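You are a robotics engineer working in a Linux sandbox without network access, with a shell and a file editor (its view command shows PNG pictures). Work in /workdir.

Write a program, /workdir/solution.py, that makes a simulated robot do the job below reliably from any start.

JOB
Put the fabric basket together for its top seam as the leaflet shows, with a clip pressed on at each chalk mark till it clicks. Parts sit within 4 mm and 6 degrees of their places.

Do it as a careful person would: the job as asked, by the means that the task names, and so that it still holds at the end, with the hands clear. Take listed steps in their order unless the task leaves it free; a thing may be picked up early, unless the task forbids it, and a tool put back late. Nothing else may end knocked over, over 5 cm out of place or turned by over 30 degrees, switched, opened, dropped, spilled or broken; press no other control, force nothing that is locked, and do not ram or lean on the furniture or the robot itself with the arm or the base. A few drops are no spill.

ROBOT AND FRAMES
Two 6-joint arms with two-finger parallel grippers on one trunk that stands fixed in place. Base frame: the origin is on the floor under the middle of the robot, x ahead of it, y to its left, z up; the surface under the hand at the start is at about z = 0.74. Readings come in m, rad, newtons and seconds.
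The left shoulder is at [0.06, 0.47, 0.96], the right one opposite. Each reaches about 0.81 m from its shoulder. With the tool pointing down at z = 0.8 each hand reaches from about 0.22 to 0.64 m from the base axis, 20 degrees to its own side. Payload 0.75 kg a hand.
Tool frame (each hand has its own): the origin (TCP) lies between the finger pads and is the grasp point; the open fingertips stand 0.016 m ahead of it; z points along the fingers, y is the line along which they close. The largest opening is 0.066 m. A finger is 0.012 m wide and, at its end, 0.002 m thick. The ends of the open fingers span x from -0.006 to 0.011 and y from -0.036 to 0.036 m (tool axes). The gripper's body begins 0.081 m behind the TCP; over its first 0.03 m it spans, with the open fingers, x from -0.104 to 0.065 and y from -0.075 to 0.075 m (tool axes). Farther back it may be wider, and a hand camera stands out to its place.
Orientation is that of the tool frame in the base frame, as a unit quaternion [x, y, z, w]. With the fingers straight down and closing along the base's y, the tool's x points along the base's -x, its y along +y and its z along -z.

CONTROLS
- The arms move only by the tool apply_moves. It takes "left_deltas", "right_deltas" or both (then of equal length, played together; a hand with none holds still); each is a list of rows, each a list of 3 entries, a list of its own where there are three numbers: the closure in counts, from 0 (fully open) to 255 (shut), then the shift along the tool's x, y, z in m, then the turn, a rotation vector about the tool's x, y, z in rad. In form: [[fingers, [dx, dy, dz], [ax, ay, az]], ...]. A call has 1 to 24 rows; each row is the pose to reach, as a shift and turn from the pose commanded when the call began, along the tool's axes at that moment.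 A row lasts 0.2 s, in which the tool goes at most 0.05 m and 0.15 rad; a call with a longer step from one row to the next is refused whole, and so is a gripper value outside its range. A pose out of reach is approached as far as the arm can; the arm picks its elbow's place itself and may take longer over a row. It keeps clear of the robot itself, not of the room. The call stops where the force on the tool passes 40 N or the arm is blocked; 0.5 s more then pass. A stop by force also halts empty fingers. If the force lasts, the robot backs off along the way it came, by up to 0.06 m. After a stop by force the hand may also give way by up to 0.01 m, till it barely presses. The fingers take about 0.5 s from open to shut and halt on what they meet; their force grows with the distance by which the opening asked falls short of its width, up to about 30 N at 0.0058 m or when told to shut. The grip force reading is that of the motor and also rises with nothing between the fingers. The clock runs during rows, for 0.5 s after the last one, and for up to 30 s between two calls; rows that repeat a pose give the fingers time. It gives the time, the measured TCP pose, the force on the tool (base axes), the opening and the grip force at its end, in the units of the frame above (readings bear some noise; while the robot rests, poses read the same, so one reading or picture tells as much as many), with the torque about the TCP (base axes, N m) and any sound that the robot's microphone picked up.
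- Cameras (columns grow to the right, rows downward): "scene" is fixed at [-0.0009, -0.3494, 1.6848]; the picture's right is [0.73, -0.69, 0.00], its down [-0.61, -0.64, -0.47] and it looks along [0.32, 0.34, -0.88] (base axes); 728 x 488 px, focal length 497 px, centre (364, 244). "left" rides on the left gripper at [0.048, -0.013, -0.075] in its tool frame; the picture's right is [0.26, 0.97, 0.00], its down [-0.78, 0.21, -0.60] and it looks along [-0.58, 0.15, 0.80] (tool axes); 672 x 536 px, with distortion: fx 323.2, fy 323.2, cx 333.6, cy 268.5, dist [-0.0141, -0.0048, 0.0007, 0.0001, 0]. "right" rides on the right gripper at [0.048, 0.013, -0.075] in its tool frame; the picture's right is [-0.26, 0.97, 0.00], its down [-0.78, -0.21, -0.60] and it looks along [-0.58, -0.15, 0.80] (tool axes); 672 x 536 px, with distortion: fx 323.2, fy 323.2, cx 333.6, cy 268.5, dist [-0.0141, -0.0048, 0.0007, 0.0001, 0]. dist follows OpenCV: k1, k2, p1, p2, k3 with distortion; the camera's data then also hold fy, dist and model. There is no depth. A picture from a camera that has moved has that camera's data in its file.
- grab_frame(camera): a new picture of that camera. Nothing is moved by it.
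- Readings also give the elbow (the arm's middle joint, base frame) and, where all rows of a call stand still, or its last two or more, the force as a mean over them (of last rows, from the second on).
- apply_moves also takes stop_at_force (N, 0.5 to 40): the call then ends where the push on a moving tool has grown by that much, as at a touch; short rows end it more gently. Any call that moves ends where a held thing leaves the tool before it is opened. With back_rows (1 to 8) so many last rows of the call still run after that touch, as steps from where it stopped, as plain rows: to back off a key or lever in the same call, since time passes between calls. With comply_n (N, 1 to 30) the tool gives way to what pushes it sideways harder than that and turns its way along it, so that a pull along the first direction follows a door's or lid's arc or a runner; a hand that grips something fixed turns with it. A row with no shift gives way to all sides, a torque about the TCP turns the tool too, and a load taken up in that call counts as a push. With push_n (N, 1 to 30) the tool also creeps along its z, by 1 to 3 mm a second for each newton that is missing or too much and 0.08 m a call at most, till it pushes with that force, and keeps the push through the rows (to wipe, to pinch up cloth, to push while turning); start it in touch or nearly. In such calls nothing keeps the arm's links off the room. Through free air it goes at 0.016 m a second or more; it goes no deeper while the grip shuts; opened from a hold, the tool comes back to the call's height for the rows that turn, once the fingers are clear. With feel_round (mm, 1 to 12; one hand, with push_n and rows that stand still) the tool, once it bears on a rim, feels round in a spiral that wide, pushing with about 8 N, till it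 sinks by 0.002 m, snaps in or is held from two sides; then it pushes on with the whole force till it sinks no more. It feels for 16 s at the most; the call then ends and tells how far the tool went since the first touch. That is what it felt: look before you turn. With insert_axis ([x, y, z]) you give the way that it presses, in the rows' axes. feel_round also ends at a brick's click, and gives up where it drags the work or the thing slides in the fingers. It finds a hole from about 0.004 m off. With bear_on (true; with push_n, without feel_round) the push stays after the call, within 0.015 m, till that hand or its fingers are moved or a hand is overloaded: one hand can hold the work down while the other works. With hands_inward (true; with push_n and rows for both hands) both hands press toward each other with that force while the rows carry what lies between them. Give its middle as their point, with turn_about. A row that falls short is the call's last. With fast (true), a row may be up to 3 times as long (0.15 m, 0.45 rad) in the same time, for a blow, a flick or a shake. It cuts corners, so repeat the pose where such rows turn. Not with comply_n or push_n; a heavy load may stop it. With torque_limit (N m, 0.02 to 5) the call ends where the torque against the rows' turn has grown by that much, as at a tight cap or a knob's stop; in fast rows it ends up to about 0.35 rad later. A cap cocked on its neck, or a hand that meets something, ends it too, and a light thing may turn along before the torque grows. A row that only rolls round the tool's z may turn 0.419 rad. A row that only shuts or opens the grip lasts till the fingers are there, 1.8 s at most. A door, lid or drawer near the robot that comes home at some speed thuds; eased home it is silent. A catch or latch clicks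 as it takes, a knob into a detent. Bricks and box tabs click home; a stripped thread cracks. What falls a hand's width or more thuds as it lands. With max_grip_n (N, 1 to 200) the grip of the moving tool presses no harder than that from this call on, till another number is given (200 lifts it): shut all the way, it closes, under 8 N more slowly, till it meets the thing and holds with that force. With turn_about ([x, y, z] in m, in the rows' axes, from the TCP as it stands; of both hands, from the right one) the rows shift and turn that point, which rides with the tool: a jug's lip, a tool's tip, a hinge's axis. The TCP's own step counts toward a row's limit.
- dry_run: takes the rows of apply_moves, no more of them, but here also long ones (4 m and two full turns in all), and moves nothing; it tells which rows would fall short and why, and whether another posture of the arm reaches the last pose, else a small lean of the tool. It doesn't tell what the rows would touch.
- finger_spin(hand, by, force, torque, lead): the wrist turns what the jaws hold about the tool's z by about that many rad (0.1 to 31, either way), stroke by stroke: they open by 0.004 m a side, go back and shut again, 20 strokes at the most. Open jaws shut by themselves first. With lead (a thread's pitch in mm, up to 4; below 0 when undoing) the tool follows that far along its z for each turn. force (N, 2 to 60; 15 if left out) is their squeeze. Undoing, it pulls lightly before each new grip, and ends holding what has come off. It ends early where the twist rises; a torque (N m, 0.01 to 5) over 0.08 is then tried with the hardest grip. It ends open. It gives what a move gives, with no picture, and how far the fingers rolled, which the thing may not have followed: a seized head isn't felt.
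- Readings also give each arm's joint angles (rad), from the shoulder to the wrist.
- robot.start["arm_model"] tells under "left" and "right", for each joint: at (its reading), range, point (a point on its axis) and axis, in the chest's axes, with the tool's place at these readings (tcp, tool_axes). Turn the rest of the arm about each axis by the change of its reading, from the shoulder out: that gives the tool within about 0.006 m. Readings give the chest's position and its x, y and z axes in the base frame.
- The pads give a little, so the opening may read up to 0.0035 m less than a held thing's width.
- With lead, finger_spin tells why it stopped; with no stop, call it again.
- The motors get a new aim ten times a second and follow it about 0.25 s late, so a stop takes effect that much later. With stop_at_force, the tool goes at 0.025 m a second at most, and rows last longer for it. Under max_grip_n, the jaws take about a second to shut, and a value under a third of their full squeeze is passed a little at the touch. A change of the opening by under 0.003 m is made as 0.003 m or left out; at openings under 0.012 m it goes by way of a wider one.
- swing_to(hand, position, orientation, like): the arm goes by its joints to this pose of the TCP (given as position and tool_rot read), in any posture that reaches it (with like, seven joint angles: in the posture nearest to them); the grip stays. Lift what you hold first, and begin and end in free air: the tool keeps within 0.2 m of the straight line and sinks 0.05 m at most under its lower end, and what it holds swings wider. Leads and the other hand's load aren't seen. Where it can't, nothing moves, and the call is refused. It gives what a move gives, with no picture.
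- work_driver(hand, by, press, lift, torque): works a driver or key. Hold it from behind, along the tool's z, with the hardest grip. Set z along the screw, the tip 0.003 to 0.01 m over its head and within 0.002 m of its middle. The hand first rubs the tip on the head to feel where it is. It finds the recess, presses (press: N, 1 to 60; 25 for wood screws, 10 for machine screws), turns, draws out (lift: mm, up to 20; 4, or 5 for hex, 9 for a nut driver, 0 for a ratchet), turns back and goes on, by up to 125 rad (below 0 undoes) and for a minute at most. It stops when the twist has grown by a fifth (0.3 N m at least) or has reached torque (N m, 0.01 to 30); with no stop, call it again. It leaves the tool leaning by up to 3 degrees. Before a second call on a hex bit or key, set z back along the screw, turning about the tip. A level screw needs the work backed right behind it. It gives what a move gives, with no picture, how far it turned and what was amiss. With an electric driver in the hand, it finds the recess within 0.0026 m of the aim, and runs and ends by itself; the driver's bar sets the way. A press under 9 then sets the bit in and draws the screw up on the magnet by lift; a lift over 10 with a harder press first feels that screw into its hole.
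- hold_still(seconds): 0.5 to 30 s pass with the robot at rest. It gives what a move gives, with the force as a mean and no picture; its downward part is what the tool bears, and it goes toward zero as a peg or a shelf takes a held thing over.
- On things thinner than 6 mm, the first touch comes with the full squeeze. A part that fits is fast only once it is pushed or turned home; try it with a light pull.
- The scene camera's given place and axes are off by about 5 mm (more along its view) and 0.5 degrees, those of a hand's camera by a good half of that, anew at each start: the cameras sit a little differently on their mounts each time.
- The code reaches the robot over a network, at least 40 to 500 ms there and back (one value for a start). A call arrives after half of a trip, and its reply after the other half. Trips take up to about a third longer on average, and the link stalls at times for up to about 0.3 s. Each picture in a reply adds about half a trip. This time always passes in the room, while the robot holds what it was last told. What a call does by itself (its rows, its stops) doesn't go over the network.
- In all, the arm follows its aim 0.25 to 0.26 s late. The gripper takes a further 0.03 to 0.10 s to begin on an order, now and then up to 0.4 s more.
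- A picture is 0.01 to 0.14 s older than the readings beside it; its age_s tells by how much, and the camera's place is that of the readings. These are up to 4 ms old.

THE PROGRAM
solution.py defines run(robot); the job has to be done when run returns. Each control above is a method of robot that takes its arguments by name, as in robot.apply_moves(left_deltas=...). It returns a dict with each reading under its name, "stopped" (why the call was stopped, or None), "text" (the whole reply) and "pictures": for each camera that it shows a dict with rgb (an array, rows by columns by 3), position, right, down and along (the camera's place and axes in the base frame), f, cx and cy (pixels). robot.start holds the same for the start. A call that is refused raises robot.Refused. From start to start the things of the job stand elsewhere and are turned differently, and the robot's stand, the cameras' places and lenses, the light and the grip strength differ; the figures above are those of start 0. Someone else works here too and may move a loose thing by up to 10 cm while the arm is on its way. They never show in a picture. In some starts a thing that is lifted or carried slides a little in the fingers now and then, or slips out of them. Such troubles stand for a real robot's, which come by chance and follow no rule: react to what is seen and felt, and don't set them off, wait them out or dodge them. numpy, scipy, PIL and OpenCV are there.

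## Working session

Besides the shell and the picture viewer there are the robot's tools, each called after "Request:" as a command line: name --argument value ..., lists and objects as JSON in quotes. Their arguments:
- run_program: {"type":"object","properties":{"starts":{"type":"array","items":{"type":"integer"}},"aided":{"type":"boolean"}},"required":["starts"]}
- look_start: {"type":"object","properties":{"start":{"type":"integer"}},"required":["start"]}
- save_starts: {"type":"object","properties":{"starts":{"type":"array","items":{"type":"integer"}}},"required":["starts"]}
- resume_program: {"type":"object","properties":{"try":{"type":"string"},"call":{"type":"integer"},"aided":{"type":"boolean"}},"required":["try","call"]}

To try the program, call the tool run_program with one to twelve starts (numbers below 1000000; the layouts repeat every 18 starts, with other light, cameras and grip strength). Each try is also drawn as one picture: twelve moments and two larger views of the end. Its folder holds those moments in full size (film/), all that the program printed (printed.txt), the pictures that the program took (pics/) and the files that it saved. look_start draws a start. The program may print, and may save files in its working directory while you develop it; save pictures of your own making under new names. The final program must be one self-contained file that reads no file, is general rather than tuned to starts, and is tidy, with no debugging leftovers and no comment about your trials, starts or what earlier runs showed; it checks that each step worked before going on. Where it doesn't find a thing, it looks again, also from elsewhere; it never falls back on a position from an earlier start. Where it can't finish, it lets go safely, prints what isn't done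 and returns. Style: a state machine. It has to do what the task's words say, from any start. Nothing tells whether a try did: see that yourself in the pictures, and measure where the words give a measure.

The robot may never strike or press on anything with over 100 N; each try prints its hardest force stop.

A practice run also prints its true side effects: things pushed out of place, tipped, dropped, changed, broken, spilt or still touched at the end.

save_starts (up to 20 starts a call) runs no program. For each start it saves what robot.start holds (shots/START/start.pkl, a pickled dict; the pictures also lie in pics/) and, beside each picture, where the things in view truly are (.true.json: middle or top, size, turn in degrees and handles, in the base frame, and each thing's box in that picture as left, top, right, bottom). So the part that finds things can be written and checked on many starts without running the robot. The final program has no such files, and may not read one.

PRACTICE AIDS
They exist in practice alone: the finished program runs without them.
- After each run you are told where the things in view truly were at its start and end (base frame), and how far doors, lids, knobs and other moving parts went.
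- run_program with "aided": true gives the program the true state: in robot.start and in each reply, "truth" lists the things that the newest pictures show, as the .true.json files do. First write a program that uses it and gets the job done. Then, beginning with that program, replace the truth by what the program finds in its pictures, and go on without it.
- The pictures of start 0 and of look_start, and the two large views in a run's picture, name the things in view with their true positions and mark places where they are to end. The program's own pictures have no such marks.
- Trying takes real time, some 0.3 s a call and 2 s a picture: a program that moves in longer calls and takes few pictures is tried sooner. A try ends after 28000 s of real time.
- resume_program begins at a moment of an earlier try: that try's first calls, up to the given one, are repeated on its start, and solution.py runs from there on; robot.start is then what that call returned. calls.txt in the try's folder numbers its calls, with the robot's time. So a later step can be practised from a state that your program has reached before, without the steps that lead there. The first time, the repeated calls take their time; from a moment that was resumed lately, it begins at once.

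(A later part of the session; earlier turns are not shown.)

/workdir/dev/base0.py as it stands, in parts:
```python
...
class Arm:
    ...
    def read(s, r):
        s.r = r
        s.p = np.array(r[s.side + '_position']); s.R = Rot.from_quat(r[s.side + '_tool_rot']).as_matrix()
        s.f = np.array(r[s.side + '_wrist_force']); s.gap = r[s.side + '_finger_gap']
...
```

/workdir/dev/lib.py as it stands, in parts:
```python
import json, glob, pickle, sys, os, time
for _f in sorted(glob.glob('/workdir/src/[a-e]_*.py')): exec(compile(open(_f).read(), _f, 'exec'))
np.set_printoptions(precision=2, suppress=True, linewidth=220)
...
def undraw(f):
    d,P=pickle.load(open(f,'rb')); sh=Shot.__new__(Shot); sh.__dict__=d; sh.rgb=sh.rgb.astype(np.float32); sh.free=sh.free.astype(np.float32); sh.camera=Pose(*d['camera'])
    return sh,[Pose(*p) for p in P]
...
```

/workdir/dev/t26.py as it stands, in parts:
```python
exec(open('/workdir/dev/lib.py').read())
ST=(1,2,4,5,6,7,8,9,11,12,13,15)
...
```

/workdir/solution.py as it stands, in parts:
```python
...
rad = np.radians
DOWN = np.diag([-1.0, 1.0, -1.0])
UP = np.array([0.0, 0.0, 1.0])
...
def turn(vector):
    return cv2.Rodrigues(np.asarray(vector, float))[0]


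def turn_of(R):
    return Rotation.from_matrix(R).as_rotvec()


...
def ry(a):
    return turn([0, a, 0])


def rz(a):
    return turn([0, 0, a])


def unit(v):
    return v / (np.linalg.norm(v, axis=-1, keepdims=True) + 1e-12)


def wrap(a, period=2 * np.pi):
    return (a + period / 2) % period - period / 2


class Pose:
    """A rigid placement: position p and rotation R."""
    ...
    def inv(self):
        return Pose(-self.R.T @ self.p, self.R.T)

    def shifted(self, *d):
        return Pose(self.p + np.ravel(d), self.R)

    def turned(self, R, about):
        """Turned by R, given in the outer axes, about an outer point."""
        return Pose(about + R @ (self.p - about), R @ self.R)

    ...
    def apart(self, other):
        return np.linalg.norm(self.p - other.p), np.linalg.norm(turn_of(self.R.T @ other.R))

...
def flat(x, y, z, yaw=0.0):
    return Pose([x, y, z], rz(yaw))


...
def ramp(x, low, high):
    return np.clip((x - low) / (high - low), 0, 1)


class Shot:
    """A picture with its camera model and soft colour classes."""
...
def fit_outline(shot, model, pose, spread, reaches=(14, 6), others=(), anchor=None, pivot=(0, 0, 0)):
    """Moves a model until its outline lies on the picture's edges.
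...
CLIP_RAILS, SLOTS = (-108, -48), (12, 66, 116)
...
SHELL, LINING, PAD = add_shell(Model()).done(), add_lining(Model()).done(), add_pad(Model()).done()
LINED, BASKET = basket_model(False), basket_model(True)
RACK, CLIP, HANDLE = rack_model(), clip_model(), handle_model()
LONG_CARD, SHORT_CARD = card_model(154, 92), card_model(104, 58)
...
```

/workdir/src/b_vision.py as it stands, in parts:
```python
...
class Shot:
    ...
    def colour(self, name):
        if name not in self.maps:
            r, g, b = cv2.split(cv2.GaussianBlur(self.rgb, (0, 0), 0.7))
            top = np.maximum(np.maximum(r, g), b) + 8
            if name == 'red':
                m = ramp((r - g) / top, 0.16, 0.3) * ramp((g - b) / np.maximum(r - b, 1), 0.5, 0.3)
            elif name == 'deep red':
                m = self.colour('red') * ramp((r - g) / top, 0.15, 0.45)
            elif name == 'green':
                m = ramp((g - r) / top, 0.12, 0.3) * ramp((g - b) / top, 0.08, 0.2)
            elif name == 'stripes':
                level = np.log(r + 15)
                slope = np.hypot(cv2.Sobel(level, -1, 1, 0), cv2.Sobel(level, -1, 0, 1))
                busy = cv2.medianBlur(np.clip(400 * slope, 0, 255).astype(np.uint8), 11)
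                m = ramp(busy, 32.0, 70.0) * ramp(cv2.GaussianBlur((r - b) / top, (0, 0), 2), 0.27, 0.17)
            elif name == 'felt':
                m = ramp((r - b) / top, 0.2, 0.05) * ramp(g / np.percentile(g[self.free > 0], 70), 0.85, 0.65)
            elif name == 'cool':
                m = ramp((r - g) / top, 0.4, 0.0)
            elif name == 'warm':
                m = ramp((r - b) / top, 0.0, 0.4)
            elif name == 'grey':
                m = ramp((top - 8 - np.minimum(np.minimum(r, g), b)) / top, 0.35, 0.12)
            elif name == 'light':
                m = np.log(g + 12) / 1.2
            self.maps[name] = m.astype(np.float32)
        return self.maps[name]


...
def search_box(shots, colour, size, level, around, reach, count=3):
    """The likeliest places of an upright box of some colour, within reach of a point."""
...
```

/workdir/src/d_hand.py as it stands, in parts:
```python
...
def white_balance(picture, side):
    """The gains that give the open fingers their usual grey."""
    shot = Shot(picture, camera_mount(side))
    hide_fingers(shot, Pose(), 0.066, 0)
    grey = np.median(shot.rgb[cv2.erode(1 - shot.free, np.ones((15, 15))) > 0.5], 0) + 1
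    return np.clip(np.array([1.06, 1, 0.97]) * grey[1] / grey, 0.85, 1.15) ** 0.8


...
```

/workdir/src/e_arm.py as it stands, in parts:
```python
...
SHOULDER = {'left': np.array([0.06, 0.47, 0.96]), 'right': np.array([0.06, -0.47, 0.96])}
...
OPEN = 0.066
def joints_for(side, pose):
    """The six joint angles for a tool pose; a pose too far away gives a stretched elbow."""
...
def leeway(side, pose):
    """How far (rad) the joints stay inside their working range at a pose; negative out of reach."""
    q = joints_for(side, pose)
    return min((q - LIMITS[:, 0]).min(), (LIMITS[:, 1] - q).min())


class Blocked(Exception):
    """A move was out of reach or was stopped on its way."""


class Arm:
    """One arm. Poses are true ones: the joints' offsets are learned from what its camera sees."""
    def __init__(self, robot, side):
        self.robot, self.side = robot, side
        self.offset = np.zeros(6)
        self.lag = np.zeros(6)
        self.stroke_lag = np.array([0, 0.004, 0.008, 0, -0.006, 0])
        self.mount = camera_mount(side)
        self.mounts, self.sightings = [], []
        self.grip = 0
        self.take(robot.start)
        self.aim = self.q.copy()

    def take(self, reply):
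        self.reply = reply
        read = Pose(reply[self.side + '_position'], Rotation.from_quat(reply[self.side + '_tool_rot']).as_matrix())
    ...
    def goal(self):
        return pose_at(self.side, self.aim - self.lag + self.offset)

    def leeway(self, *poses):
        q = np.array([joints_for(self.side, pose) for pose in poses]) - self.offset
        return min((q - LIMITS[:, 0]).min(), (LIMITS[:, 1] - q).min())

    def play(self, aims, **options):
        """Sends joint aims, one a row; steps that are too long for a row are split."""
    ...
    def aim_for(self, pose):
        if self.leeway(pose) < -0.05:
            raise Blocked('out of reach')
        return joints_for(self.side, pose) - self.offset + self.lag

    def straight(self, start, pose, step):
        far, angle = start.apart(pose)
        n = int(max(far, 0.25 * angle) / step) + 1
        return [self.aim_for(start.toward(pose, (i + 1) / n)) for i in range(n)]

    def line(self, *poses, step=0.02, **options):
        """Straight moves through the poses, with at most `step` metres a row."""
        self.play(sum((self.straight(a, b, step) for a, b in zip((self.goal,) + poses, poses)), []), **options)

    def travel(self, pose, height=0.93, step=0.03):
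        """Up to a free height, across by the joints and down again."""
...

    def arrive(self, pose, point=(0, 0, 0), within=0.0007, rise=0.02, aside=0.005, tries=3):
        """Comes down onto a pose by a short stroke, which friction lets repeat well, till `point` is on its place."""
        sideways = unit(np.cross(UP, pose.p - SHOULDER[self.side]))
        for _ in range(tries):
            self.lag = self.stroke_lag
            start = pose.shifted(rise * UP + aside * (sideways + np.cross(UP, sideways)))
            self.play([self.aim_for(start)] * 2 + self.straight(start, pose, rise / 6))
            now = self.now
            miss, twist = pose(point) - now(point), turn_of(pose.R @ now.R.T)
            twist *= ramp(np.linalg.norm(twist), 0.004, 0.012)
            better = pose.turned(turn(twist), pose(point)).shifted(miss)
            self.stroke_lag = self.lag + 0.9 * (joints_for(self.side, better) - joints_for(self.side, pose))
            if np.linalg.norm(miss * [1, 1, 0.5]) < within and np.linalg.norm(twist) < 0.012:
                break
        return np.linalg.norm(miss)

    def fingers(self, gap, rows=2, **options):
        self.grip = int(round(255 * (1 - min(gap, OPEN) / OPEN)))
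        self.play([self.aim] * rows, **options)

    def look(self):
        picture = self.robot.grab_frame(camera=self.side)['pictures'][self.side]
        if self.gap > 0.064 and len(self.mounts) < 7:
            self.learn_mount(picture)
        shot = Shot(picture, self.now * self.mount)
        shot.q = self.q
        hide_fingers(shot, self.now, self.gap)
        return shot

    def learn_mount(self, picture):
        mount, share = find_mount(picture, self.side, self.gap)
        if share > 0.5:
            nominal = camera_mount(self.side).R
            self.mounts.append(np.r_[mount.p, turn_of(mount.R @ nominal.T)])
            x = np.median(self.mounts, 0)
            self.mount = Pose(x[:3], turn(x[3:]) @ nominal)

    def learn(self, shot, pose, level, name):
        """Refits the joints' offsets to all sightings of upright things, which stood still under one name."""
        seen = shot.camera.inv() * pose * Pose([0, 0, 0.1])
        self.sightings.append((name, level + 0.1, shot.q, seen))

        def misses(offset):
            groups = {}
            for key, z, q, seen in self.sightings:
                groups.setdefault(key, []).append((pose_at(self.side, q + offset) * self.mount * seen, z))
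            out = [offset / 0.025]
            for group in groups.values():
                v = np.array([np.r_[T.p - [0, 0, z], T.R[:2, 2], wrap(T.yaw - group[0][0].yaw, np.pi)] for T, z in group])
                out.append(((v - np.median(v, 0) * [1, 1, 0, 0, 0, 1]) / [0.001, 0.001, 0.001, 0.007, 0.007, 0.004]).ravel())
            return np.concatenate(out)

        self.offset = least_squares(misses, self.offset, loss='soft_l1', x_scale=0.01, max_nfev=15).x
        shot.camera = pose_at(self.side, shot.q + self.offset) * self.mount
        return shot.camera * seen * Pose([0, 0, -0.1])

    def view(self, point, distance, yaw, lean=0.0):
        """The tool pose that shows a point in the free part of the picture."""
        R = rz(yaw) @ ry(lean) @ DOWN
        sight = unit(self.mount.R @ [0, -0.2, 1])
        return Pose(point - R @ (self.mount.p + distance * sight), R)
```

View /workdir/v/a.png

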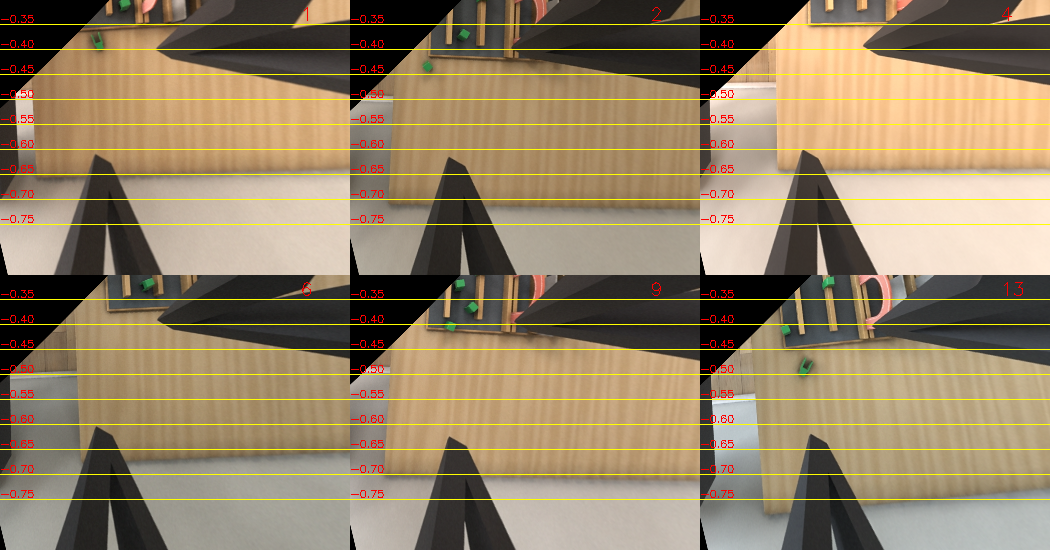

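```bash
cd /workdir; python - <<'E'
s=open('src/e_arm.py').read()
s=s.replace('''class Blocked(Exception):
    """A move was out of reach or was stopped on its way."""
''','''class Setback(Exception):
    """A step didn't work out."""


class Blocked(Setback):
    """A move was out of reach or was stopped on its way."""
''')
s=s.replace("""        self.aim = self.q.copy()

    def take""","""        self.aim = self.q.copy()
        self.balance = white_balance(robot.start['pictures'][side], side)

    def take""")
s=s.replace("Shot(picture, self.now * self.mount)","Shot(picture, self.now * self.mount, self.balance)")
a=s.index("    def arrive("); b=s.index("    def fingers(")
s=s[:a]+'''    def arrive(self, pose, point=(0, 0, 0), within=0.001, weights=np.diag([1, 1, 0.5]), rise=0.02, aside=0.005, tries=3):
        """Comes down onto a pose by a short stroke, which friction lets repeat well, till `point` is on its place."""
        sideways = unit(np.cross(UP, pose.p - SHOULDER[self.side]))
        for _ in range(tries):
            self.lag = self.stroke_lag
            start = pose.shifted(rise * UP + aside * (sideways + np.cross(UP, sideways)))
            self.play(self.straight(self.goal, start, 0.02) + [self.aim_for(start)] + self.straight(start, pose, rise / 6))
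            now = self.now
            miss, twist = pose(point) - now(point), turn_of(pose.R @ now.R.T)
            twist *= ramp(np.linalg.norm(twist), 0.004, 0.012)
            better = pose.turned(turn(twist), pose(point)).shifted(miss)
            self.stroke_lag = self.lag + 0.9 * (joints_for(self.side, better) - joints_for(self.side, pose))
            log('      stroke', (weights @ miss) * 1000, twist * 1000)  #D
            if np.linalg.norm(weights @ miss) < within and np.linalg.norm(twist) < 0.012:
                break
        return np.linalg.norm(weights @ miss)

'''+s[b:]
a=s.index("    def view(")
s=s[:a]+'''    def view(self, point, distance, yaw, slant):
        """The tool pose that shows a point in the free part of the picture, looking along yaw, slant from upright."""
        R = rz(yaw) @ ry(rad(25) - slant) @ DOWN
        sight = unit(self.mount.R @ [0, -0.2, 1])
        return Pose(point - R @ (self.mount.p + distance * sight), R)

    def look_at(self, point, distance, swing=0.0, slant=25, allowed=lambda pose: True):
        """Looks at a point, swung (degrees) from the direction that the shoulder sees it in, as far as reach allows."""
        outward = np.arctan2(*(point - SHOULDER[self.side])[1::-1])
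        changes = sorted(((a, b) for a in range(-180, 180, 20) for b in range(-15, 40, 5)), key=lambda c: np.hypot(c[0] / 2, c[1]))
        for a, b in changes:
            pose = self.view(point, distance, outward + rad(swing + a), rad(slant + b))
            if self.leeway(pose, pose.shifted(0, 0, 0.02)) > 0.08 and allowed(pose):
                self.travel(pose)
                return self.look()
        raise Blocked('no view')
'''
s=s.replace("def learn(self, shot, pose, level, name):","def learn(self, shot, pose, level, height, name):").replace("Pose([0, 0, 0.1])","Pose([0, 0, height])").replace("level + 0.1,","level + height,").replace("Pose([0, 0, -0.1])","Pose([0, 0, -height])")
s=s.replace("wrap(T.yaw - group[0][0].yaw, np.pi)","wrap(T.yaw - group[0][0].yaw, np.pi)")
open('src/e_arm.py','w').write(s)
E
cat > dev/xlib.py <<'E'


import pickle, time
np.set_printoptions(precision=2, suppress=True, linewidth=200)
def pp(T): return f"{T.p*1000} yaw {np.degrees(T.yaw):.1f} lean {np.degrees(T.R[:2,2])}"
def pv(T): return f"{T.p*1000} rot {np.degrees(turn_of(T.R))}"
class Counting:
    def __init__(s, robot, n=0): s.r, s.n, s.start, s.Refused, s.last = robot, n, robot.start, robot.Refused, robot.start
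    def __getattr__(s, k):
        f = getattr(s.r, k)
        def g(**a):
            s.n += 1; r = f(**a); s.last = r
            if 'truth' in r and r.get('pictures'): DEV['truth'] = r['truth']
            t = r.get('text', '')
            if r.get('stopped') or 'sound' in t.lower(): log('   ##', r.get('stopped'), [l for l in t.split('\n') if 'sound' in l.lower()])
            return r
        return g
DEV = {'robot': None, 'truth': [], 'n': 0, 'log': None}
def log(*a):
    if DEV['log'] is None: DEV['log'] = open('log.txt', 'w')
    print(f"[{DEV['robot'].n if DEV['robot'] else 0}]", *a, file=DEV['log'], flush=True)
def draw(shot, fits, name, k=1.5):
    im = cv2.resize(np.clip(shot.rgb[:, :, ::-1], 0, 255).astype(np.uint8), None, fx=k, fy=k, interpolation=cv2.INTER_CUBIC)
    for f in fits:
        if not hasattr(f, 'debug'): continue
        for a, g in zip(f.debug[0], f.debug[2]):
            cv2.circle(im, tuple(((a + 0.5) * k * 16 - 8).astype(int).tolist()), 16, (0, 255, 0) if g else (255, 0, 255), -1, cv2.LINE_AA, 4)
    n = DEV['robot'].n if DEV['robot'] else 0
    cv2.imwrite(f'd{n:04d}_{name}.jpg', im)
    d = dict(shot.__dict__, camera=(shot.camera.p, shot.camera.R), read=None, maps={}, rgb=cv2.imencode('.png', np.clip(shot.rgb, 0, 255).astype(np.uint8))[1], free=cv2.imencode('.png', shot.free.astype(np.uint8))[1])
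    d = {k: v for k, v in d.items() if not isinstance(v, Pose)}
    pickle.dump((d, [(f.pose.p, f.pose.R) for f in fits]), open(f'd{n:04d}_{name}.pkl', 'wb'))
def tell(*names):
    for t in DEV['truth']:
        if any(n in t['name'] for n in names): log('   TRUE', t['name'], t['centre'], t['yaw'], t['tilt'], t['foot_top_z'])
def freeze(x):
    for k, v in globals().items():
        if v is x and k.isupper() and not isinstance(x, (int, float, str, bool, type(None), tuple, np.ndarray)): return ('@g', k)
    if isinstance(x, Counting): return ('@r',)
    if isinstance(x, Shot): return None
    if type(x) is dict: return ('@d', [(freeze(k), freeze(v)) for k, v in x.items()])
    if type(x) in (list, tuple): return ('@l' if type(x) is list else '@t', [freeze(v) for v in x])
    if type(x).__name__ in globals() and hasattr(x, '__dict__') and type(x).__module__ == Pose.__module__: return ('@o', type(x).__name__, {k: freeze(v) for k, v in x.__dict__.items() if k not in ('reply', 'debug')})
    return x
def thaw(x):
    if type(x) is not tuple: return x
    if x[0] == '@g': return globals()[x[1]]
    if x[0] == '@r': return DEV['robot']
    if x[0] == '@d': return {thaw(k): thaw(v) for k, v in x[1]}
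    if x[0] in ('@l', '@t'): return (list if x[0] == '@l' else tuple)(thaw(v) for v in x[1])
    o = object.__new__(globals()[x[1]]); o.__dict__.update({k: thaw(v) for k, v in x[2].items()}); return o
def checkpoint(job, state):
    log('STATE', state, f"t={DEV['robot'].last['time_s']:.0f}")
    pickle.dump((freeze(job), state), open(f"c{DEV['robot'].n:04d}_{state}.ck", 'wb'))
RESUME = None
def dev_job(robot):
    if not RESUME:
        DEV['robot'] = Counting(robot); return Job(DEV['robot']), 'survey'
    DEV['robot'] = Counting(robot, RESUME[1]); j, state = pickle.loads(RESUME[0]); job = thaw(j)
    for a in (job.left, job.right): a.take(robot.start)
    return job, RESUME[2] or state
E
cat > dev/mk.py <<'E'
#!/usr/bin/env python3
"""mk.py [final] | [resume RUN CALL [STATE]] [extra.py]"""
import sys, glob, re, ast
a=sys.argv[1:]; src=''.join(open(f).read() for f in sorted(glob.glob('/workdir/src/*.py')))
if a[:1]==['final']:
    src=''.join(l for l in src.splitlines(True) if not l.rstrip().endswith('#D'))
else:
    src+=open('/workdir/dev/xlib.py').read()
    for f in a:
        if f.endswith('.py'): src+=open(f).read()
    a=[x for x in a if not x.endswith('.py')]
    if a[:1]==['resume']:
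        f=sorted(glob.glob(f'/workdir/runs/{a[1]}/c{int(a[2]):04d}_*.ck'))[0]; print(f)
        src+=f"\nRESUME=({open(f,'rb').read()!r},{int(a[2])},{(a[3] if len(a)>3 else None)!r})\n"
ast.parse(src); open('/workdir/solution.py','w').write(src); print(src.count('\n'),'lines')
E
chmod +x dev/mk.py
python - <<'E'
s=open('/workdir/dev/lib.py').read()
s=s.replace("sh.rgb=sh.rgb.astype(np.float32); sh.free=sh.free.astype(np.float32);","sh.rgb,sh.free=[(cv2.imdecode(x,-1) if x.ndim==1 else x).astype(np.float32) for x in (sh.rgb,sh.free)];")
s=s.replace("glob.glob('/workdir/src/[a-e]_*.py')","glob.glob('/workdir/src/*.py')")
s+='''
def log(*a): print(*a)
def pv(T): return f"{T.p*1000} rot {np.degrees(turn_of(T.R))}"
'''
open('/workdir/dev/lib.py','w').write(s)
E
cat > src/g_job.py <<'E'


# ---------------------------------------------------------------- the job

TABLE, MAT, RIM = 0.74, 0.748, 0.1
PARKED = {'left': Pose([0.28, 0.42, 1.02], DOWN), 'right': Pose([0.28, -0.40, 1.02], DOWN)}


class Part:
    """A big thing that is searched by its colour: its model, outer size, level and the least share of a good fit."""

    def __init__(self, name, model, colour, size, level, need):
        self.name, self.model, self.colour, self.size, self.level, self.need = name, model, colour, size, level, need


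SHELL_PART = Part('shell', SHELL, 'deep red', (0.19, 0.14, 0.1), TABLE, 0.75)
LINED_PART = Part('shell', LINED, 'deep red', (0.19, 0.14, 0.1), TABLE, 0.6)
BASKET_PART = Part('shell', BASKET, 'deep red', (0.19, 0.14, 0.1), TABLE, 0.6)
LINING_PART = Part('lining', LINING, 'stripes', (0.18, 0.13, 0.096), MAT, 0.72)
PAD_PART = Part('pad', PAD, 'deep red', (0.167, 0.117, 0.004), MAT, 0.75)
RACK_PART = Part('rack', RACK, 'felt', (0.28, 0.28, 0.008), TABLE, 0.58)


class Sheet:
    """A stiffener or handle: where it waits in the rack, and its wall and final level in the basket."""

    def __init__(self, name, model, length, height, slot, along, wall, level):
        self.name, self.model, self.length, self.height, self.wall, self.level = name, model, length, height, wall, level
        self.in_rack = flat(slot / 1000, along, 0.008, np.pi / 2)


def sheets():
    long_walls = [flat(0, s * 0.06525, 0) for s in (1, -1)]
    short_walls = [flat(s * 0.09025, 0, 0, np.pi / 2) for s in (1, -1)]
    return ([Sheet('long stiffener', LONG_CARD, 0.154, 0.092, x, 0.062, w, 0.004) for x, w in zip(SLOTS[1:], long_walls)]
            + [Sheet('short stiffener', SHORT_CARD, 0.104, 0.058, x, -0.09, w, 0.004) for x, w in zip(SLOTS[1:], short_walls)]
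            + [Sheet('handle', HANDLE, 0.104, 0.102, SLOTS[0], y, w, 0.062) for y, w in zip((-0.072, 0.072), short_walls)])


HALF_TURN = flat(0, 0, 0, np.pi)


def pinch(point, yaw, tilt):
    """A tool pose on an upright wall that runs along yaw; the camera is ahead and the fingers lean ahead by tilt."""
    return Pose(point, rz(yaw) @ ry(-tilt) @ rz(np.pi) @ DOWN)


def wall_grips(half_x, half_y, z, tilts):
    """Grips on the middle of a box's walls, least tilted first."""
    return [pinch(rz(a) @ [r, 0, 0] + [0, 0, z], a + b, rad(t)) for t in tilts
            for a, r in zip(rad([0, 180, 90, 270]), (half_x, half_x, half_y, half_y)) for b in rad([90, -90])]


class Job:
    """The states of the job are the methods that return the name of the next state."""

    def __init__(self, robot):
        self.left, self.right = Arm(robot, 'left'), Arm(robot, 'right')
        for arm in (self.left, self.right):
            arm.learn_mount(robot.start['pictures'][arm.side])
        self.place = {'shell': flat(0.45, 0.05, TABLE), 'lining': flat(0.5, 0.38, MAT),
                      'pad': flat(0.38, 0.38, MAT), 'rack': flat(0.44, -0.23, TABLE)}
        self.sheets = sheets()
        self.held, self.target = None, None

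    # ------------------------------------------------------------ finding

    def locate(self, arm, part, distance=0.27, swing=0, slant=25, others=()):
        """Fits a standing part where it was last seen; else searches around, also from other sides."""
        guess = self.place[part.name]
        spread = (0.01, 0.01, 0.004, 0.015, 0.015, 0.06) if len(arm.sightings) > 2 else (0.02, 0.02, 0.015, 0.05, 0.05, 0.1)
        aim, far = guess.p, distance
        for attempt in range(8):
            shot = arm.look_at(aim * [1, 1, 0] + [0, 0, part.level + part.size[2] / 2], far, swing, slant)
            fit = fit_outline(shot, part.model, guess, spread, (25, 12, 5), others)
            if fit.share < part.need:
                starts = [p * flat(0, 0, 0, a) for p in search_box([shot], part.colour, part.size, part.level, aim, 0.22)
                          for a in (0, -0.15, 0.15)]
                if part is RACK_PART:
                    starts = [flat(*p.p, wrap(p.yaw, np.pi / 2)) for p in starts]
                fit = max((fit_outline(shot, part.model, p, spread, (25, 12, 5), others) for p in starts),
                          key=lambda f: f.share * (f.count > 60))
            log('  locate', part.name, attempt, f'{fit.share:.2f}', fit.count, pp(fit.pose))  #D
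            draw(shot, [fit], part.name)  #D
            if fit.share >= part.need and fit.count > 60:
                guess = flat(*fit.pose.p[:2], part.level, fit.pose.yaw)
                if far == distance and np.linalg.norm((guess.p - aim)[:2]) < 0.04:
                    self.place[part.name] = fit.pose
                    return shot, fit.pose
                aim, far = guess.p, distance
            else:
                swing += (50, -100)[attempt % 2]
                aim, far = guess.p + 0.08 * (attempt > 1) * rz(2.1 * attempt)[0], 0.38
        raise Setback(f'the {part.name} is not found')

    def calibrate(self, arm, part, views):
        """Learns the arm's joint offsets from several views of one part."""
        name = len(arm.sightings)
        for distance, swing, slant in views:
            before = self.place[part.name]
            shot, pose = self.locate(arm, part, distance, swing, slant)
            if len(arm.sightings) > 2 and pose.apart(before)[0] > 0.012:
                name = len(arm.sightings)
            pose = arm.learn(shot, pose, part.level, part.size[2], name)
            self.place[part.name] = flat(*pose.p[:2], part.level, pose.yaw)
            log('  learn', pp(pose), np.degrees(arm.offset))  #D

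    def in_hand(self, arm, shot, model, spread, others=()):
        """Fits the held part, which can only slide and turn between the pads."""
        return fit_outline(shot, model, arm.now * self.held, spread, (14, 6), others, pivot=self.held.inv().p)

    def park(self, arm):
        arm.travel(PARKED[arm.side])

    # ------------------------------------------------------------ states

    def survey(self):
        self.calibrate(self.right, RACK_PART, ((0.33, -30, 25), (0.3, 50, 30), (0.3, -90, 25), (0.24, -10, 45)))
        self.park(self.right)
        self.calibrate(self.left, SHELL_PART, ((0.3, 0, 30), (0.27, 60, 25), (0.27, -50, 25), (0.22, 20, 45)))
        return 'take_lining'

    def take_lining(self):
        arm, shell = self.left, self.place['shell']
        _, lining = self.locate(arm, LINING_PART, 0.25)
        options = [(hold, shell * flip) for hold in wall_grips(0.0873, 0.0623, 0.088, (0, 12, -12, 24, -24, 35, -35))
                   for flip in (Pose(), HALF_TURN)]
        hold, _ = next((h, t) for h, t in options if arm.leeway(
            lining * h, (lining * h).shifted(0, 0, 0.11), (t * h).shifted(0, 0, 0.135), t * h) > 0.04)
        self.target = _
        arm.fingers(0.035)
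        arm.travel((lining * hold).shifted(0, 0, 0.05))
        arm.arrive(lining * hold, rise=0.03)
        arm.fingers(0)
        self.held = arm.now.inv() * lining
        log('  hold', pv(hold), pv(self.held * hold), arm.gap)  #D
        arm.line(arm.goal.shifted(0, 0, 0.03), step=0.008)
        shot = arm.look()
        fit = self.in_hand(arm, shot, LINING, (0.002, 0.002, 0.002, 0.02, 0.02, 0.01))
        log('  in hand', fit.share, fit.count, pv((arm.now * self.held).inv() * fit.pose))  #D
        draw(shot, [fit], 'held')  #D
        return 'put_lining'

    def put_lining(self):
        arm, hold = self.left, self.held.inv()
        over = self.target.shifted(0, 0, 0.107)
        arm.travel((over * hold).shifted(0, 0, 0.02), 0.96, 0.02)
        shot = arm.look()
        fit = self.in_hand(arm, shot, LINING, (0.002, 0.002, 0.002, 0.02, 0.02, 0.01))
        shell = fit_outline(shot, SHELL, self.target, (0.004, 0.004, 0.002, 0.01, 0.01, 0.02), (10, 5), [(LINING, fit.pose)])
        log('  in hand', fit.share, fit.count, pv((arm.now * self.held).inv() * fit.pose), shell.share, shell.count, pv(self.target.inv() * shell.pose))  #D
        draw(shot, [fit, shell], 'over')  #D
        arm.arrive(over * hold, self.held.p)
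        arm.line(self.target.shifted(0, 0, 0.085) * hold, step=0.002)
        arm.line(self.target.shifted(0, 0, 0.034) * hold, step=0.005)
        arm.fingers(0.026)
        arm.line(arm.goal.shifted(0, 0, 0.06))
        arm.fingers(OPEN)
        self.locate(arm, LINED_PART, 0.24)
        return 'take_pad'

    def take_pad(self):
        arm, shell = self.left, self.place['shell']
        shell = flat(*shell.p[:2], TABLE, shell.yaw)
        _, pad = self.locate(arm, PAD_PART, 0.22)
        pad = flat(*pad.p, pad.yaw)
        options = [(pinch([0, 0, 0.034] - 0.004 * UP, a, rad(t)), shell * flip) for t in (0, 10, -10, 20, -20)
                   for a in (0, np.pi) for flip in (Pose(), HALF_TURN)]
        hold, self.target = next((h, t) for h, t in options if arm.leeway(
            pad * h, (pad * h).shifted(0, 0, 0.12), (t * h).shifted(0, 0, 0.135), t * h) > 0.02)
        arm.fingers(0.035)
        arm.travel((pad * hold).shifted(0, 0, 0.05))
        arm.arrive(pad * hold, rise=0.03)
        arm.fingers(0)
        self.held = arm.now.inv() * pad
        log('  hold', pv(hold), pv(self.held * hold), arm.gap)  #D
        arm.line(arm.goal.shifted(0, 0, 0.03), step=0.008)
        shot = arm.look()
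        fit = self.in_hand(arm, shot, PAD, (0.002, 0.002, 0.002, 0.02, 0.03, 0.02))
        log('  in hand', fit.share, fit.count, pv((arm.now * self.held).inv() * fit.pose))  #D
        draw(shot, [fit], 'held')  #D
        return 'put_pad'

    def put_pad(self):
        arm, hold = self.left, self.held.inv()
        over = self.target.shifted(0, 0, 0.105)
        arm.travel((over * hold).shifted(0, 0, 0.02), 0.91, 0.02)
        shot = arm.look()
        fit = self.in_hand(arm, shot, PAD, (0.002, 0.002, 0.002, 0.02, 0.03, 0.02), [(LINED, self.target)])
        shell = fit_outline(shot, LINED, self.target, (0.004, 0.004, 0.002, 0.01, 0.01, 0.02), (10, 5), [(PAD, fit.pose)])
        log('  in hand', fit.share, fit.count, pv((arm.now * self.held).inv() * fit.pose), shell.share, shell.count, pv(self.target.inv() * shell.pose))  #D
        draw(shot, [fit, shell], 'over')  #D
        arm.arrive(over * hold, self.held.p)
        arm.line(self.target.shifted(0, 0, 0.085) * hold, step=0.002)
        arm.line(self.target.shifted(0, 0, 0.025) * hold, step=0.005)
        arm.fingers(0.026)
        arm.line(arm.goal.shifted(0, 0, 0.1), step=0.015)
        arm.fingers(OPEN)
        self.locate(arm, BASKET_PART, 0.24)
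        self.park(arm)
        return 'take_basket'

    def take_basket(self):
        arm, rack = self.right, self.place['rack']
        _, basket = self.locate(arm, BASKET_PART, 0.25, slant=40)
        basket = flat(*basket.p[:2], TABLE, basket.yaw)
        bench = flat(rack.p[0] + 0.03, rack.p[1] - 0.265, TABLE)
        options = [(hold, bench * flip) for hold in wall_grips(0.0905, 0.0655, 0.09, (0, 12, -12, 20, -20, 28, -28, 35, -35, 42, -42))
                   for flip in (Pose(), HALF_TURN)]
        hold, self.target = next((h, t) for h, t in options if arm.leeway(
            basket * h, (basket * h).shifted(0, 0, 0.135), (t * h).shifted(0, 0, 0.135), t * h) > 0.02)
        arm.fingers(0.04)
        arm.travel((basket * hold).shifted(0, 0, 0.06))
        arm.arrive(basket * hold, rise=0.035)
        arm.fingers(0)
        self.held = arm.now.inv() * basket
        log('  hold', pv(hold), pv(self.held * hold), arm.gap)  #D
        arm.line(arm.goal.shifted(0, 0, 0.04), step=0.008)
        shot = arm.look()
        fit = self.in_hand(arm, shot, BASKET, (0.002, 0.002, 0.002, 0.03, 0.03, 0.02))
        log('  in hand', fit.share, fit.count, pv((arm.now * self.held).inv() * fit.pose))  #D
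        draw(shot, [fit], 'held')  #D
        return 'put_basket'

    def put_basket(self):
        arm, hold = self.right, self.held.inv()
        arm.travel(self.target.shifted(0, 0, 0.025) * hold, 0.99, 0.02)
        arm.line(self.target.shifted(0, 0, -0.002) * hold, step=0.004)
        arm.fingers(0.04)
        arm.line(arm.goal.shifted(0, 0, 0.06))
        arm.fingers(OPEN)
        self.place['shell'] = self.target
        self.calibrate(arm, BASKET_PART, ((0.24, 0, 25), (0.22, 80, 25), (0.22, -80, 25)))
        return 'take_sheet'

    def sheet_plan(self, sheet, pose):
        """A grip from which the camera sees the sheet's leading corner, and the place in the wall to go with it."""
        arm, best = self.right, None
        for tilt in (0, 10, 20, 28, 35):
            lead = 0.036 + 0.0028 * tilt * (sheet.height + 0.085) / 0.177
            along = 0.0 if sheet.model is HANDLE else max(sheet.length / 2 - lead, 0.02 - sheet.length / 2)
            hold = pinch([along, 0, sheet.height - 0.003], 0, rad(tilt))
            for start in (pose, pose * HALF_TURN):
                for wall in (sheet.wall, sheet.wall * HALF_TURN):
                    end = self.place['shell'] * wall * Pose([0, 0, RIM])
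                    room = arm.leeway(start * hold, (start * hold).shifted(0, 0, 0.04), end * hold, (end * hold).shifted(0, 0, 0.03))
                    merit = min(room, 0.25) - 0.004 * tilt
                    if room > -0.04 and (best is None or merit > best[0]):
                        best = merit, start, hold, wall
        if best is None:
            raise Blocked('out of reach')
        return best[1:]

    def take_sheet(self):
        arm, sheet = self.right, self.sheets[0]
        rack = self.place['rack']
        pose = rack * sheet.in_rack
        shot = arm.look_at(pose([0, 0, 0.7 * sheet.height]), 0.22, 0, 30)
        waiting = [(s.model, rack * s.in_rack) for s in self.sheets[1:]]
        fit = fit_outline(shot, sheet.model, pose, (0.004, 0.001, 0.001, 0.03, 0.005, 0.01), (14, 6), waiting + [(RACK, rack)], pivot=(0, 0, 0.01))
        log('  sheet', fit.share, fit.count, pv(pose.inv() * fit.pose))  #D
        draw(shot, [fit], 'sheet')  #D
        pose, hold, self.target = self.sheet_plan(sheet, fit.pose)
        arm.fingers(0.03)
        arm.travel((pose * hold).shifted(0, 0, 0.05))
        arm.arrive(pose * hold, rise=0.03)
        arm.fingers(0)
        got = pose.inv() * arm.now
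        self.held = Pose(got.p * [1, 0, 1], ry(turn_of(got.R @ hold.R.T)[1]) @ hold.R).inv()
        log('  hold', pv(hold), pv(got.inv() * hold), arm.gap)  #D
        arm.line(arm.goal.shifted(0, 0, 0.04), step=0.008)
        return 'put_sheet'

    def sheet_and_basket(self, sheet):
        arm = self.right
        shot = arm.look()
        basket = fit_outline(shot, BASKET, self.place['shell'], (0.004, 0.004, 0.002, 0.01, 0.01, 0.02), (10, 5), [(sheet.model, arm.now * self.held)])
        fit = self.in_hand(arm, shot, sheet.model, (0.002, 0.0004, 0.002, 0.008, 0.03, 0.006), [(BASKET, basket.pose)])
        log('  sheet', f'{fit.share:.2f}', fit.count, pv((arm.now * self.held).inv() * fit.pose), 'basket', f'{basket.share:.2f}', basket.count, pv(self.place['shell'].inv() * basket.pose))  #D
        log('   rel', pv((basket.pose * self.target).inv() * fit.pose * Pose([sheet.length / 2, 0, 0])), arm.force)  #D
        draw(shot, [fit, basket], 'over')  #D
        return fit, basket

    def put_sheet(self):
        arm, sheet = self.right, self.sheets[0]
        corner = Pose([sheet.length / 2, 0, 0])

        def tool(wall, back, height, tilt):
            return wall * Pose([sheet.length / 2 - back, 0, RIM + height], ry(rad(tilt))) * corner.inv() * self.held.inv()

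        wall = self.place['shell'] * self.target
        arm.travel(tool(wall, 0.004, 0.02, 5), 0.99 if sheet.model is HANDLE else 0.97, 0.025)
        fit, basket = self.sheet_and_basket(sheet)
        for _ in range(4):
            self.held, wall = arm.now.inv() * fit.pose, basket.pose * self.target
            arm.arrive(tool(wall, 0.004, 0.003, 5), (self.held * corner).p, 0.0004, np.diag([0.25, 1, 0.25]) @ wall.R.T, tries=5)
            fit, basket = self.sheet_and_basket(sheet)
            if abs(((basket.pose * self.target).inv() * fit.pose * corner).p[1]) < 0.0005:
                break
        arm.line(arm.goal.shifted(0, 0, -0.008), step=0.001)
        self.sheet_and_basket(sheet)
        arm.line(tool(wall, 0.0, -0.006, 5), tool(wall, -0.001, -0.02, 4), step=0.002)
        self.sheet_and_basket(sheet)
        depth = min(sheet.height - 0.024, RIM - sheet.level - 0.002)
        arm.line(tool(wall, 0.0, -0.026, 0), tool(wall, 0.0, -depth, 0), step=0.003)
        self.sheet_and_basket(sheet)
        arm.fingers(0.03)
        arm.line(arm.goal.shifted(0, 0, 0.05))
        arm.fingers(OPEN)
        _, pose = self.locate(arm, BASKET_PART, 0.24)
        self.place['shell'] = flat(*pose.p[:2], TABLE, pose.yaw)
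        tell('stiff', 'handle', 'shell')  #D
        self.sheets.pop(0)
        return 'take_sheet' if self.sheets else 'end'


def run(robot):
    job, state = dev_job(robot)  #D
    while state != 'end':
        checkpoint(job, state)  #D
        state = getattr(job, state)()
E
dev/mk.py
```

```text
1150 lines
```

Request:
run_program --starts '[0]' --aided true

```text
start 0: the program crashed; ended at 42 s after 21 calls; force stops 0; side effects: none; picture: runs/014_start0/film.png
truly, at the start (base frame, m): basket shell middle [0.435, 0.065, 0.79], turned -92.0 degrees; striped lining middle [0.47, 0.367, 0.796], turned -99.0 degrees; base pad middle [0.322, 0.39, 0.765], turned -99.0 degrees; long stiffener middle [0.523, -0.148, 0.794], turned -90.0 degrees; short stiffener middle [0.522, -0.3, 0.777], turned -90.0 degrees; basket handle middle [0.419, -0.138, 0.8], turned -90.0 degrees; long stiffener middle [0.473, -0.148, 0.794], turned -90.0 degrees; short stiffener middle [0.472, -0.3, 0.777], turned -90.0 degrees; basket handle middle [0.419, -0.282, 0.8], turned -90.0 degrees; binding clip middle [0.325, 0.012, 0.749], turned -173.0 degrees; binding clip middle [0.335, -0.157, 0.764], turned 87.0 degrees; binding clip middle [0.359, -0.24, 0.769], turned -90.0 degrees; binding clip middle [0.367, -0.354, 0.764], turned 47.0 degrees; binding clip middle [0.245, -0.09, 0.756], turned -21.0 degrees; binding clip middle [0.25, -0.223, 0.756], turned 94.0 degrees; binding clip middle [0.279, -0.244, 0.764], turned -5.0 degrees
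truly, at the end (base frame, m): basket shell middle [0.435, 0.065, 0.79], turned -92.0 degrees; striped lining middle [0.47, 0.367, 0.796], turned -99.0 degrees; base pad middle [0.322, 0.39, 0.765], turned -99.0 degrees; long stiffener middle [0.523, -0.148, 0.794], turned -90.0 degrees; short stiffener middle [0.522, -0.3, 0.777], turned -90.0 degrees; basket handle middle [0.419, -0.138, 0.8], turned -90.0 degrees; long stiffener middle [0.473, -0.148, 0.794], turned -90.0 degrees; short stiffener middle [0.472, -0.3, 0.777], turned -90.0 degrees; basket handle middle [0.419, -0.282, 0.8], turned -90.0 degrees; binding clip middle [0.325, 0.012, 0.749], turned -173.0 degrees; binding clip middle [0.335, -0.157, 0.764], turned 87.0 degrees; binding clip middle [0.359, -0.24, 0.769], turned -90.0 degrees; binding clip middle [0.367, -0.354, 0.764], turned 47.0 degrees; binding clip middle [0.245, -0.09, 0.756], turned -21.0 degrees; binding clip middle [0.25, -0.223, 0.756], turned 94.0 degrees; binding clip middle [0.279, -0.244, 0.764], turned -5.0 degrees
Traceback (most recent call last):
  File "solution.py", line 1088, in run
    checkpoint(job, state)  #D
    ~~~~~~~~~~^^^^^^^^^^^^
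  File "solution.py", line 1142, in checkpoint
    log('STATE', state, f"t={DEV['robot'].last['time_s']:.0f}")
                             ~~~~~~~~~~~~~~~~~^^^^^^^^^^
KeyError: 'time_s'
```

```bash
cd /workdir; cat runs/014_start0/log.txt; sed -i "s/DEV\['robot'\].last\['time_s'\]/DEV['robot'].last.get('time_s',0)/; s/s.n += 1; r = f(\*\*a); s.last = r/s.n += 1; r = f(**a); s.last = r if 'time_s' in r else s.last/" dev/xlib.py; dev/mk.py
```

```text
[0] STATE survey t=0
[2]   locate rack 0 0.74 189 [ 401.53 -203.17  742.65] yaw -2.8 lean [ 0.88 -1.62]
[4]   locate rack 1 0.79 266 [ 399.67 -206.01  741.49] yaw -2.9 lean [ 1.24 -1.55]
[4]   learn [ 409.01 -215.36  740.05] yaw -2.3 lean [ 0.1  -0.05] [ 0.    0.4   0.22 -1.94 -0.28  0.03]
[6]   locate rack 0 0.77 240 [ 413.26 -215.71  739.24] yaw -2.5 lean [-0.14 -0.26]
[6]   learn [ 407.41 -217.55  739.48] yaw -1.1 lean [-0.09 -0.11] [-0.   -0.23  0.93 -2.04 -0.16 -1.26]
[9]   locate rack 0 0.78 238 [ 405.52 -215.76  739.44] yaw -1.2 lean [0.37 0.01]
[9]   learn [ 405.9  -215.82  739.82] yaw -0.6 lean [ 0.35 -0.  ] [-0.   -0.36  1.06 -2.04 -0.18 -1.8 ]
[12]   locate rack 0 0.86 180 [ 403.58 -217.29  741.11] yaw -0.5 lean [0.08 0.05]
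[12]   learn [ 404.5  -216.82  740.85] yaw -0.6 lean [0.18 0.16] [-0.02 -0.06  0.65 -1.98  0.09 -1.79]
[15]   locate shell 0 0.94 216 [440.68  74.23 734.14] yaw 86.4 lean [-0.59 -1.57]
[15]   learn [435.98  64.19 739.98] yaw 86.6 lean [-0.06 -0.05] [-0.   -0.46 -0.3  -1.39 -0.05 -0.09]
[17]   locate shell 0 0.97 236 [435.94  67.22 741.31] yaw 86.8 lean [ 0.06 -0.61]
[17]   learn [436.15  64.68 740.38] yaw 86.7 lean [ 0.03 -0.26] [-0.   -0.48 -0.11 -1.57 -0.52 -0.04]
[19]   locate shell 0 0.95 231 [433.    61.97 741.85] yaw 86.8 lean [0.48 0.18]
[19]   learn [435.71  61.21 740.18] yaw 87.1 lean [0.32 0.12] [-0.01 -0.04 -0.55 -1.42 -0.6  -0.42]
[21]   locate shell 0 0.86 199 [438.77  62.23 741.69] yaw 87.1 lean [-0.39 -0.24]
[21]   learn [438.72  62.29 739.92] yaw 87.4 lean [-0.32 -0.1 ] [-0.    0.09 -0.38 -1.38 -0.92 -0.88]
1150 lines
```

Request:
run_program --starts '[0]' --aided true

```text
start 0: the program ran to its end; ended at 512 s after 264 calls; force stops 0; side effects: none; picture: runs/015_start0/film.png
truly, at the start (base frame, m): basket shell middle [0.435, 0.065, 0.79], turned -92.0 degrees; striped lining middle [0.47, 0.367, 0.796], turned -99.0 degrees; base pad middle [0.322, 0.39, 0.765], turned -99.0 degrees; long stiffener middle [0.523, -0.148, 0.794], turned -90.0 degrees; short stiffener middle [0.522, -0.3, 0.777], turned -90.0 degrees; basket handle middle [0.419, -0.138, 0.8], turned -90.0 degrees; long stiffener middle [0.473, -0.148, 0.794], turned -90.0 degrees; short stiffener middle [0.472, -0.3, 0.777], turned -90.0 degrees; basket handle middle [0.419, -0.282, 0.8], turned -90.0 degrees; binding clip middle [0.325, 0.012, 0.749], turned -173.0 degrees; binding clip middle [0.335, -0.157, 0.764], turned 87.0 degrees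; binding clip middle [0.359, -0.24, 0.769], turned -90.0 degrees; binding clip middle [0.367, -0.354, 0.764], turned 47.0 degrees; binding clip middle [0.245, -0.09, 0.756], turned -21.0 degrees; binding clip middle [0.25, -0.223, 0.756], turned 94.0 degrees; binding clip middle [0.279, -0.244, 0.764], turned -5.0 degrees
truly, at the end (base frame, m): basket shell middle [0.439, -0.474, 0.79], turned 179.0 degrees; striped lining middle [0.439, -0.473, 0.792], turned 179.0 degrees; base pad middle [0.439, -0.474, 0.765], turned 179.0 degrees; long stiffener middle [0.439, -0.539, 0.79], turned 179.0 degrees; short stiffener middle [0.349, -0.472, 0.773], turned -91.0 degrees; basket handle middle [0.349, -0.471, 0.854], turned -92.0 degrees; long stiffener middle [0.442, -0.409, 0.79], turned -1.0 degrees; basket handle middle [0.529, -0.466, 0.87], turned -91.0 degrees; binding clip middle [0.325, 0.012, 0.749], turned -173.0 degrees; binding clip middle [0.327, -0.16, 0.764], turned 86.0 degrees; binding clip middle [0.351, -0.243, 0.769], turned -91.0 degrees; binding clip middle [0.373, -0.384, 0.749], turned -9.0 degrees; binding clip middle [0.245, -0.09, 0.756], turned -21.0 degrees; binding clip middle [0.246, -0.223, 0.756], turned 89.0 degrees; binding clip middle [0.271, -0.246, 0.764], turned -6.0 degrees; binding clip middle [0.278, -0.368, 0.756], turned -27.0 degrees
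```

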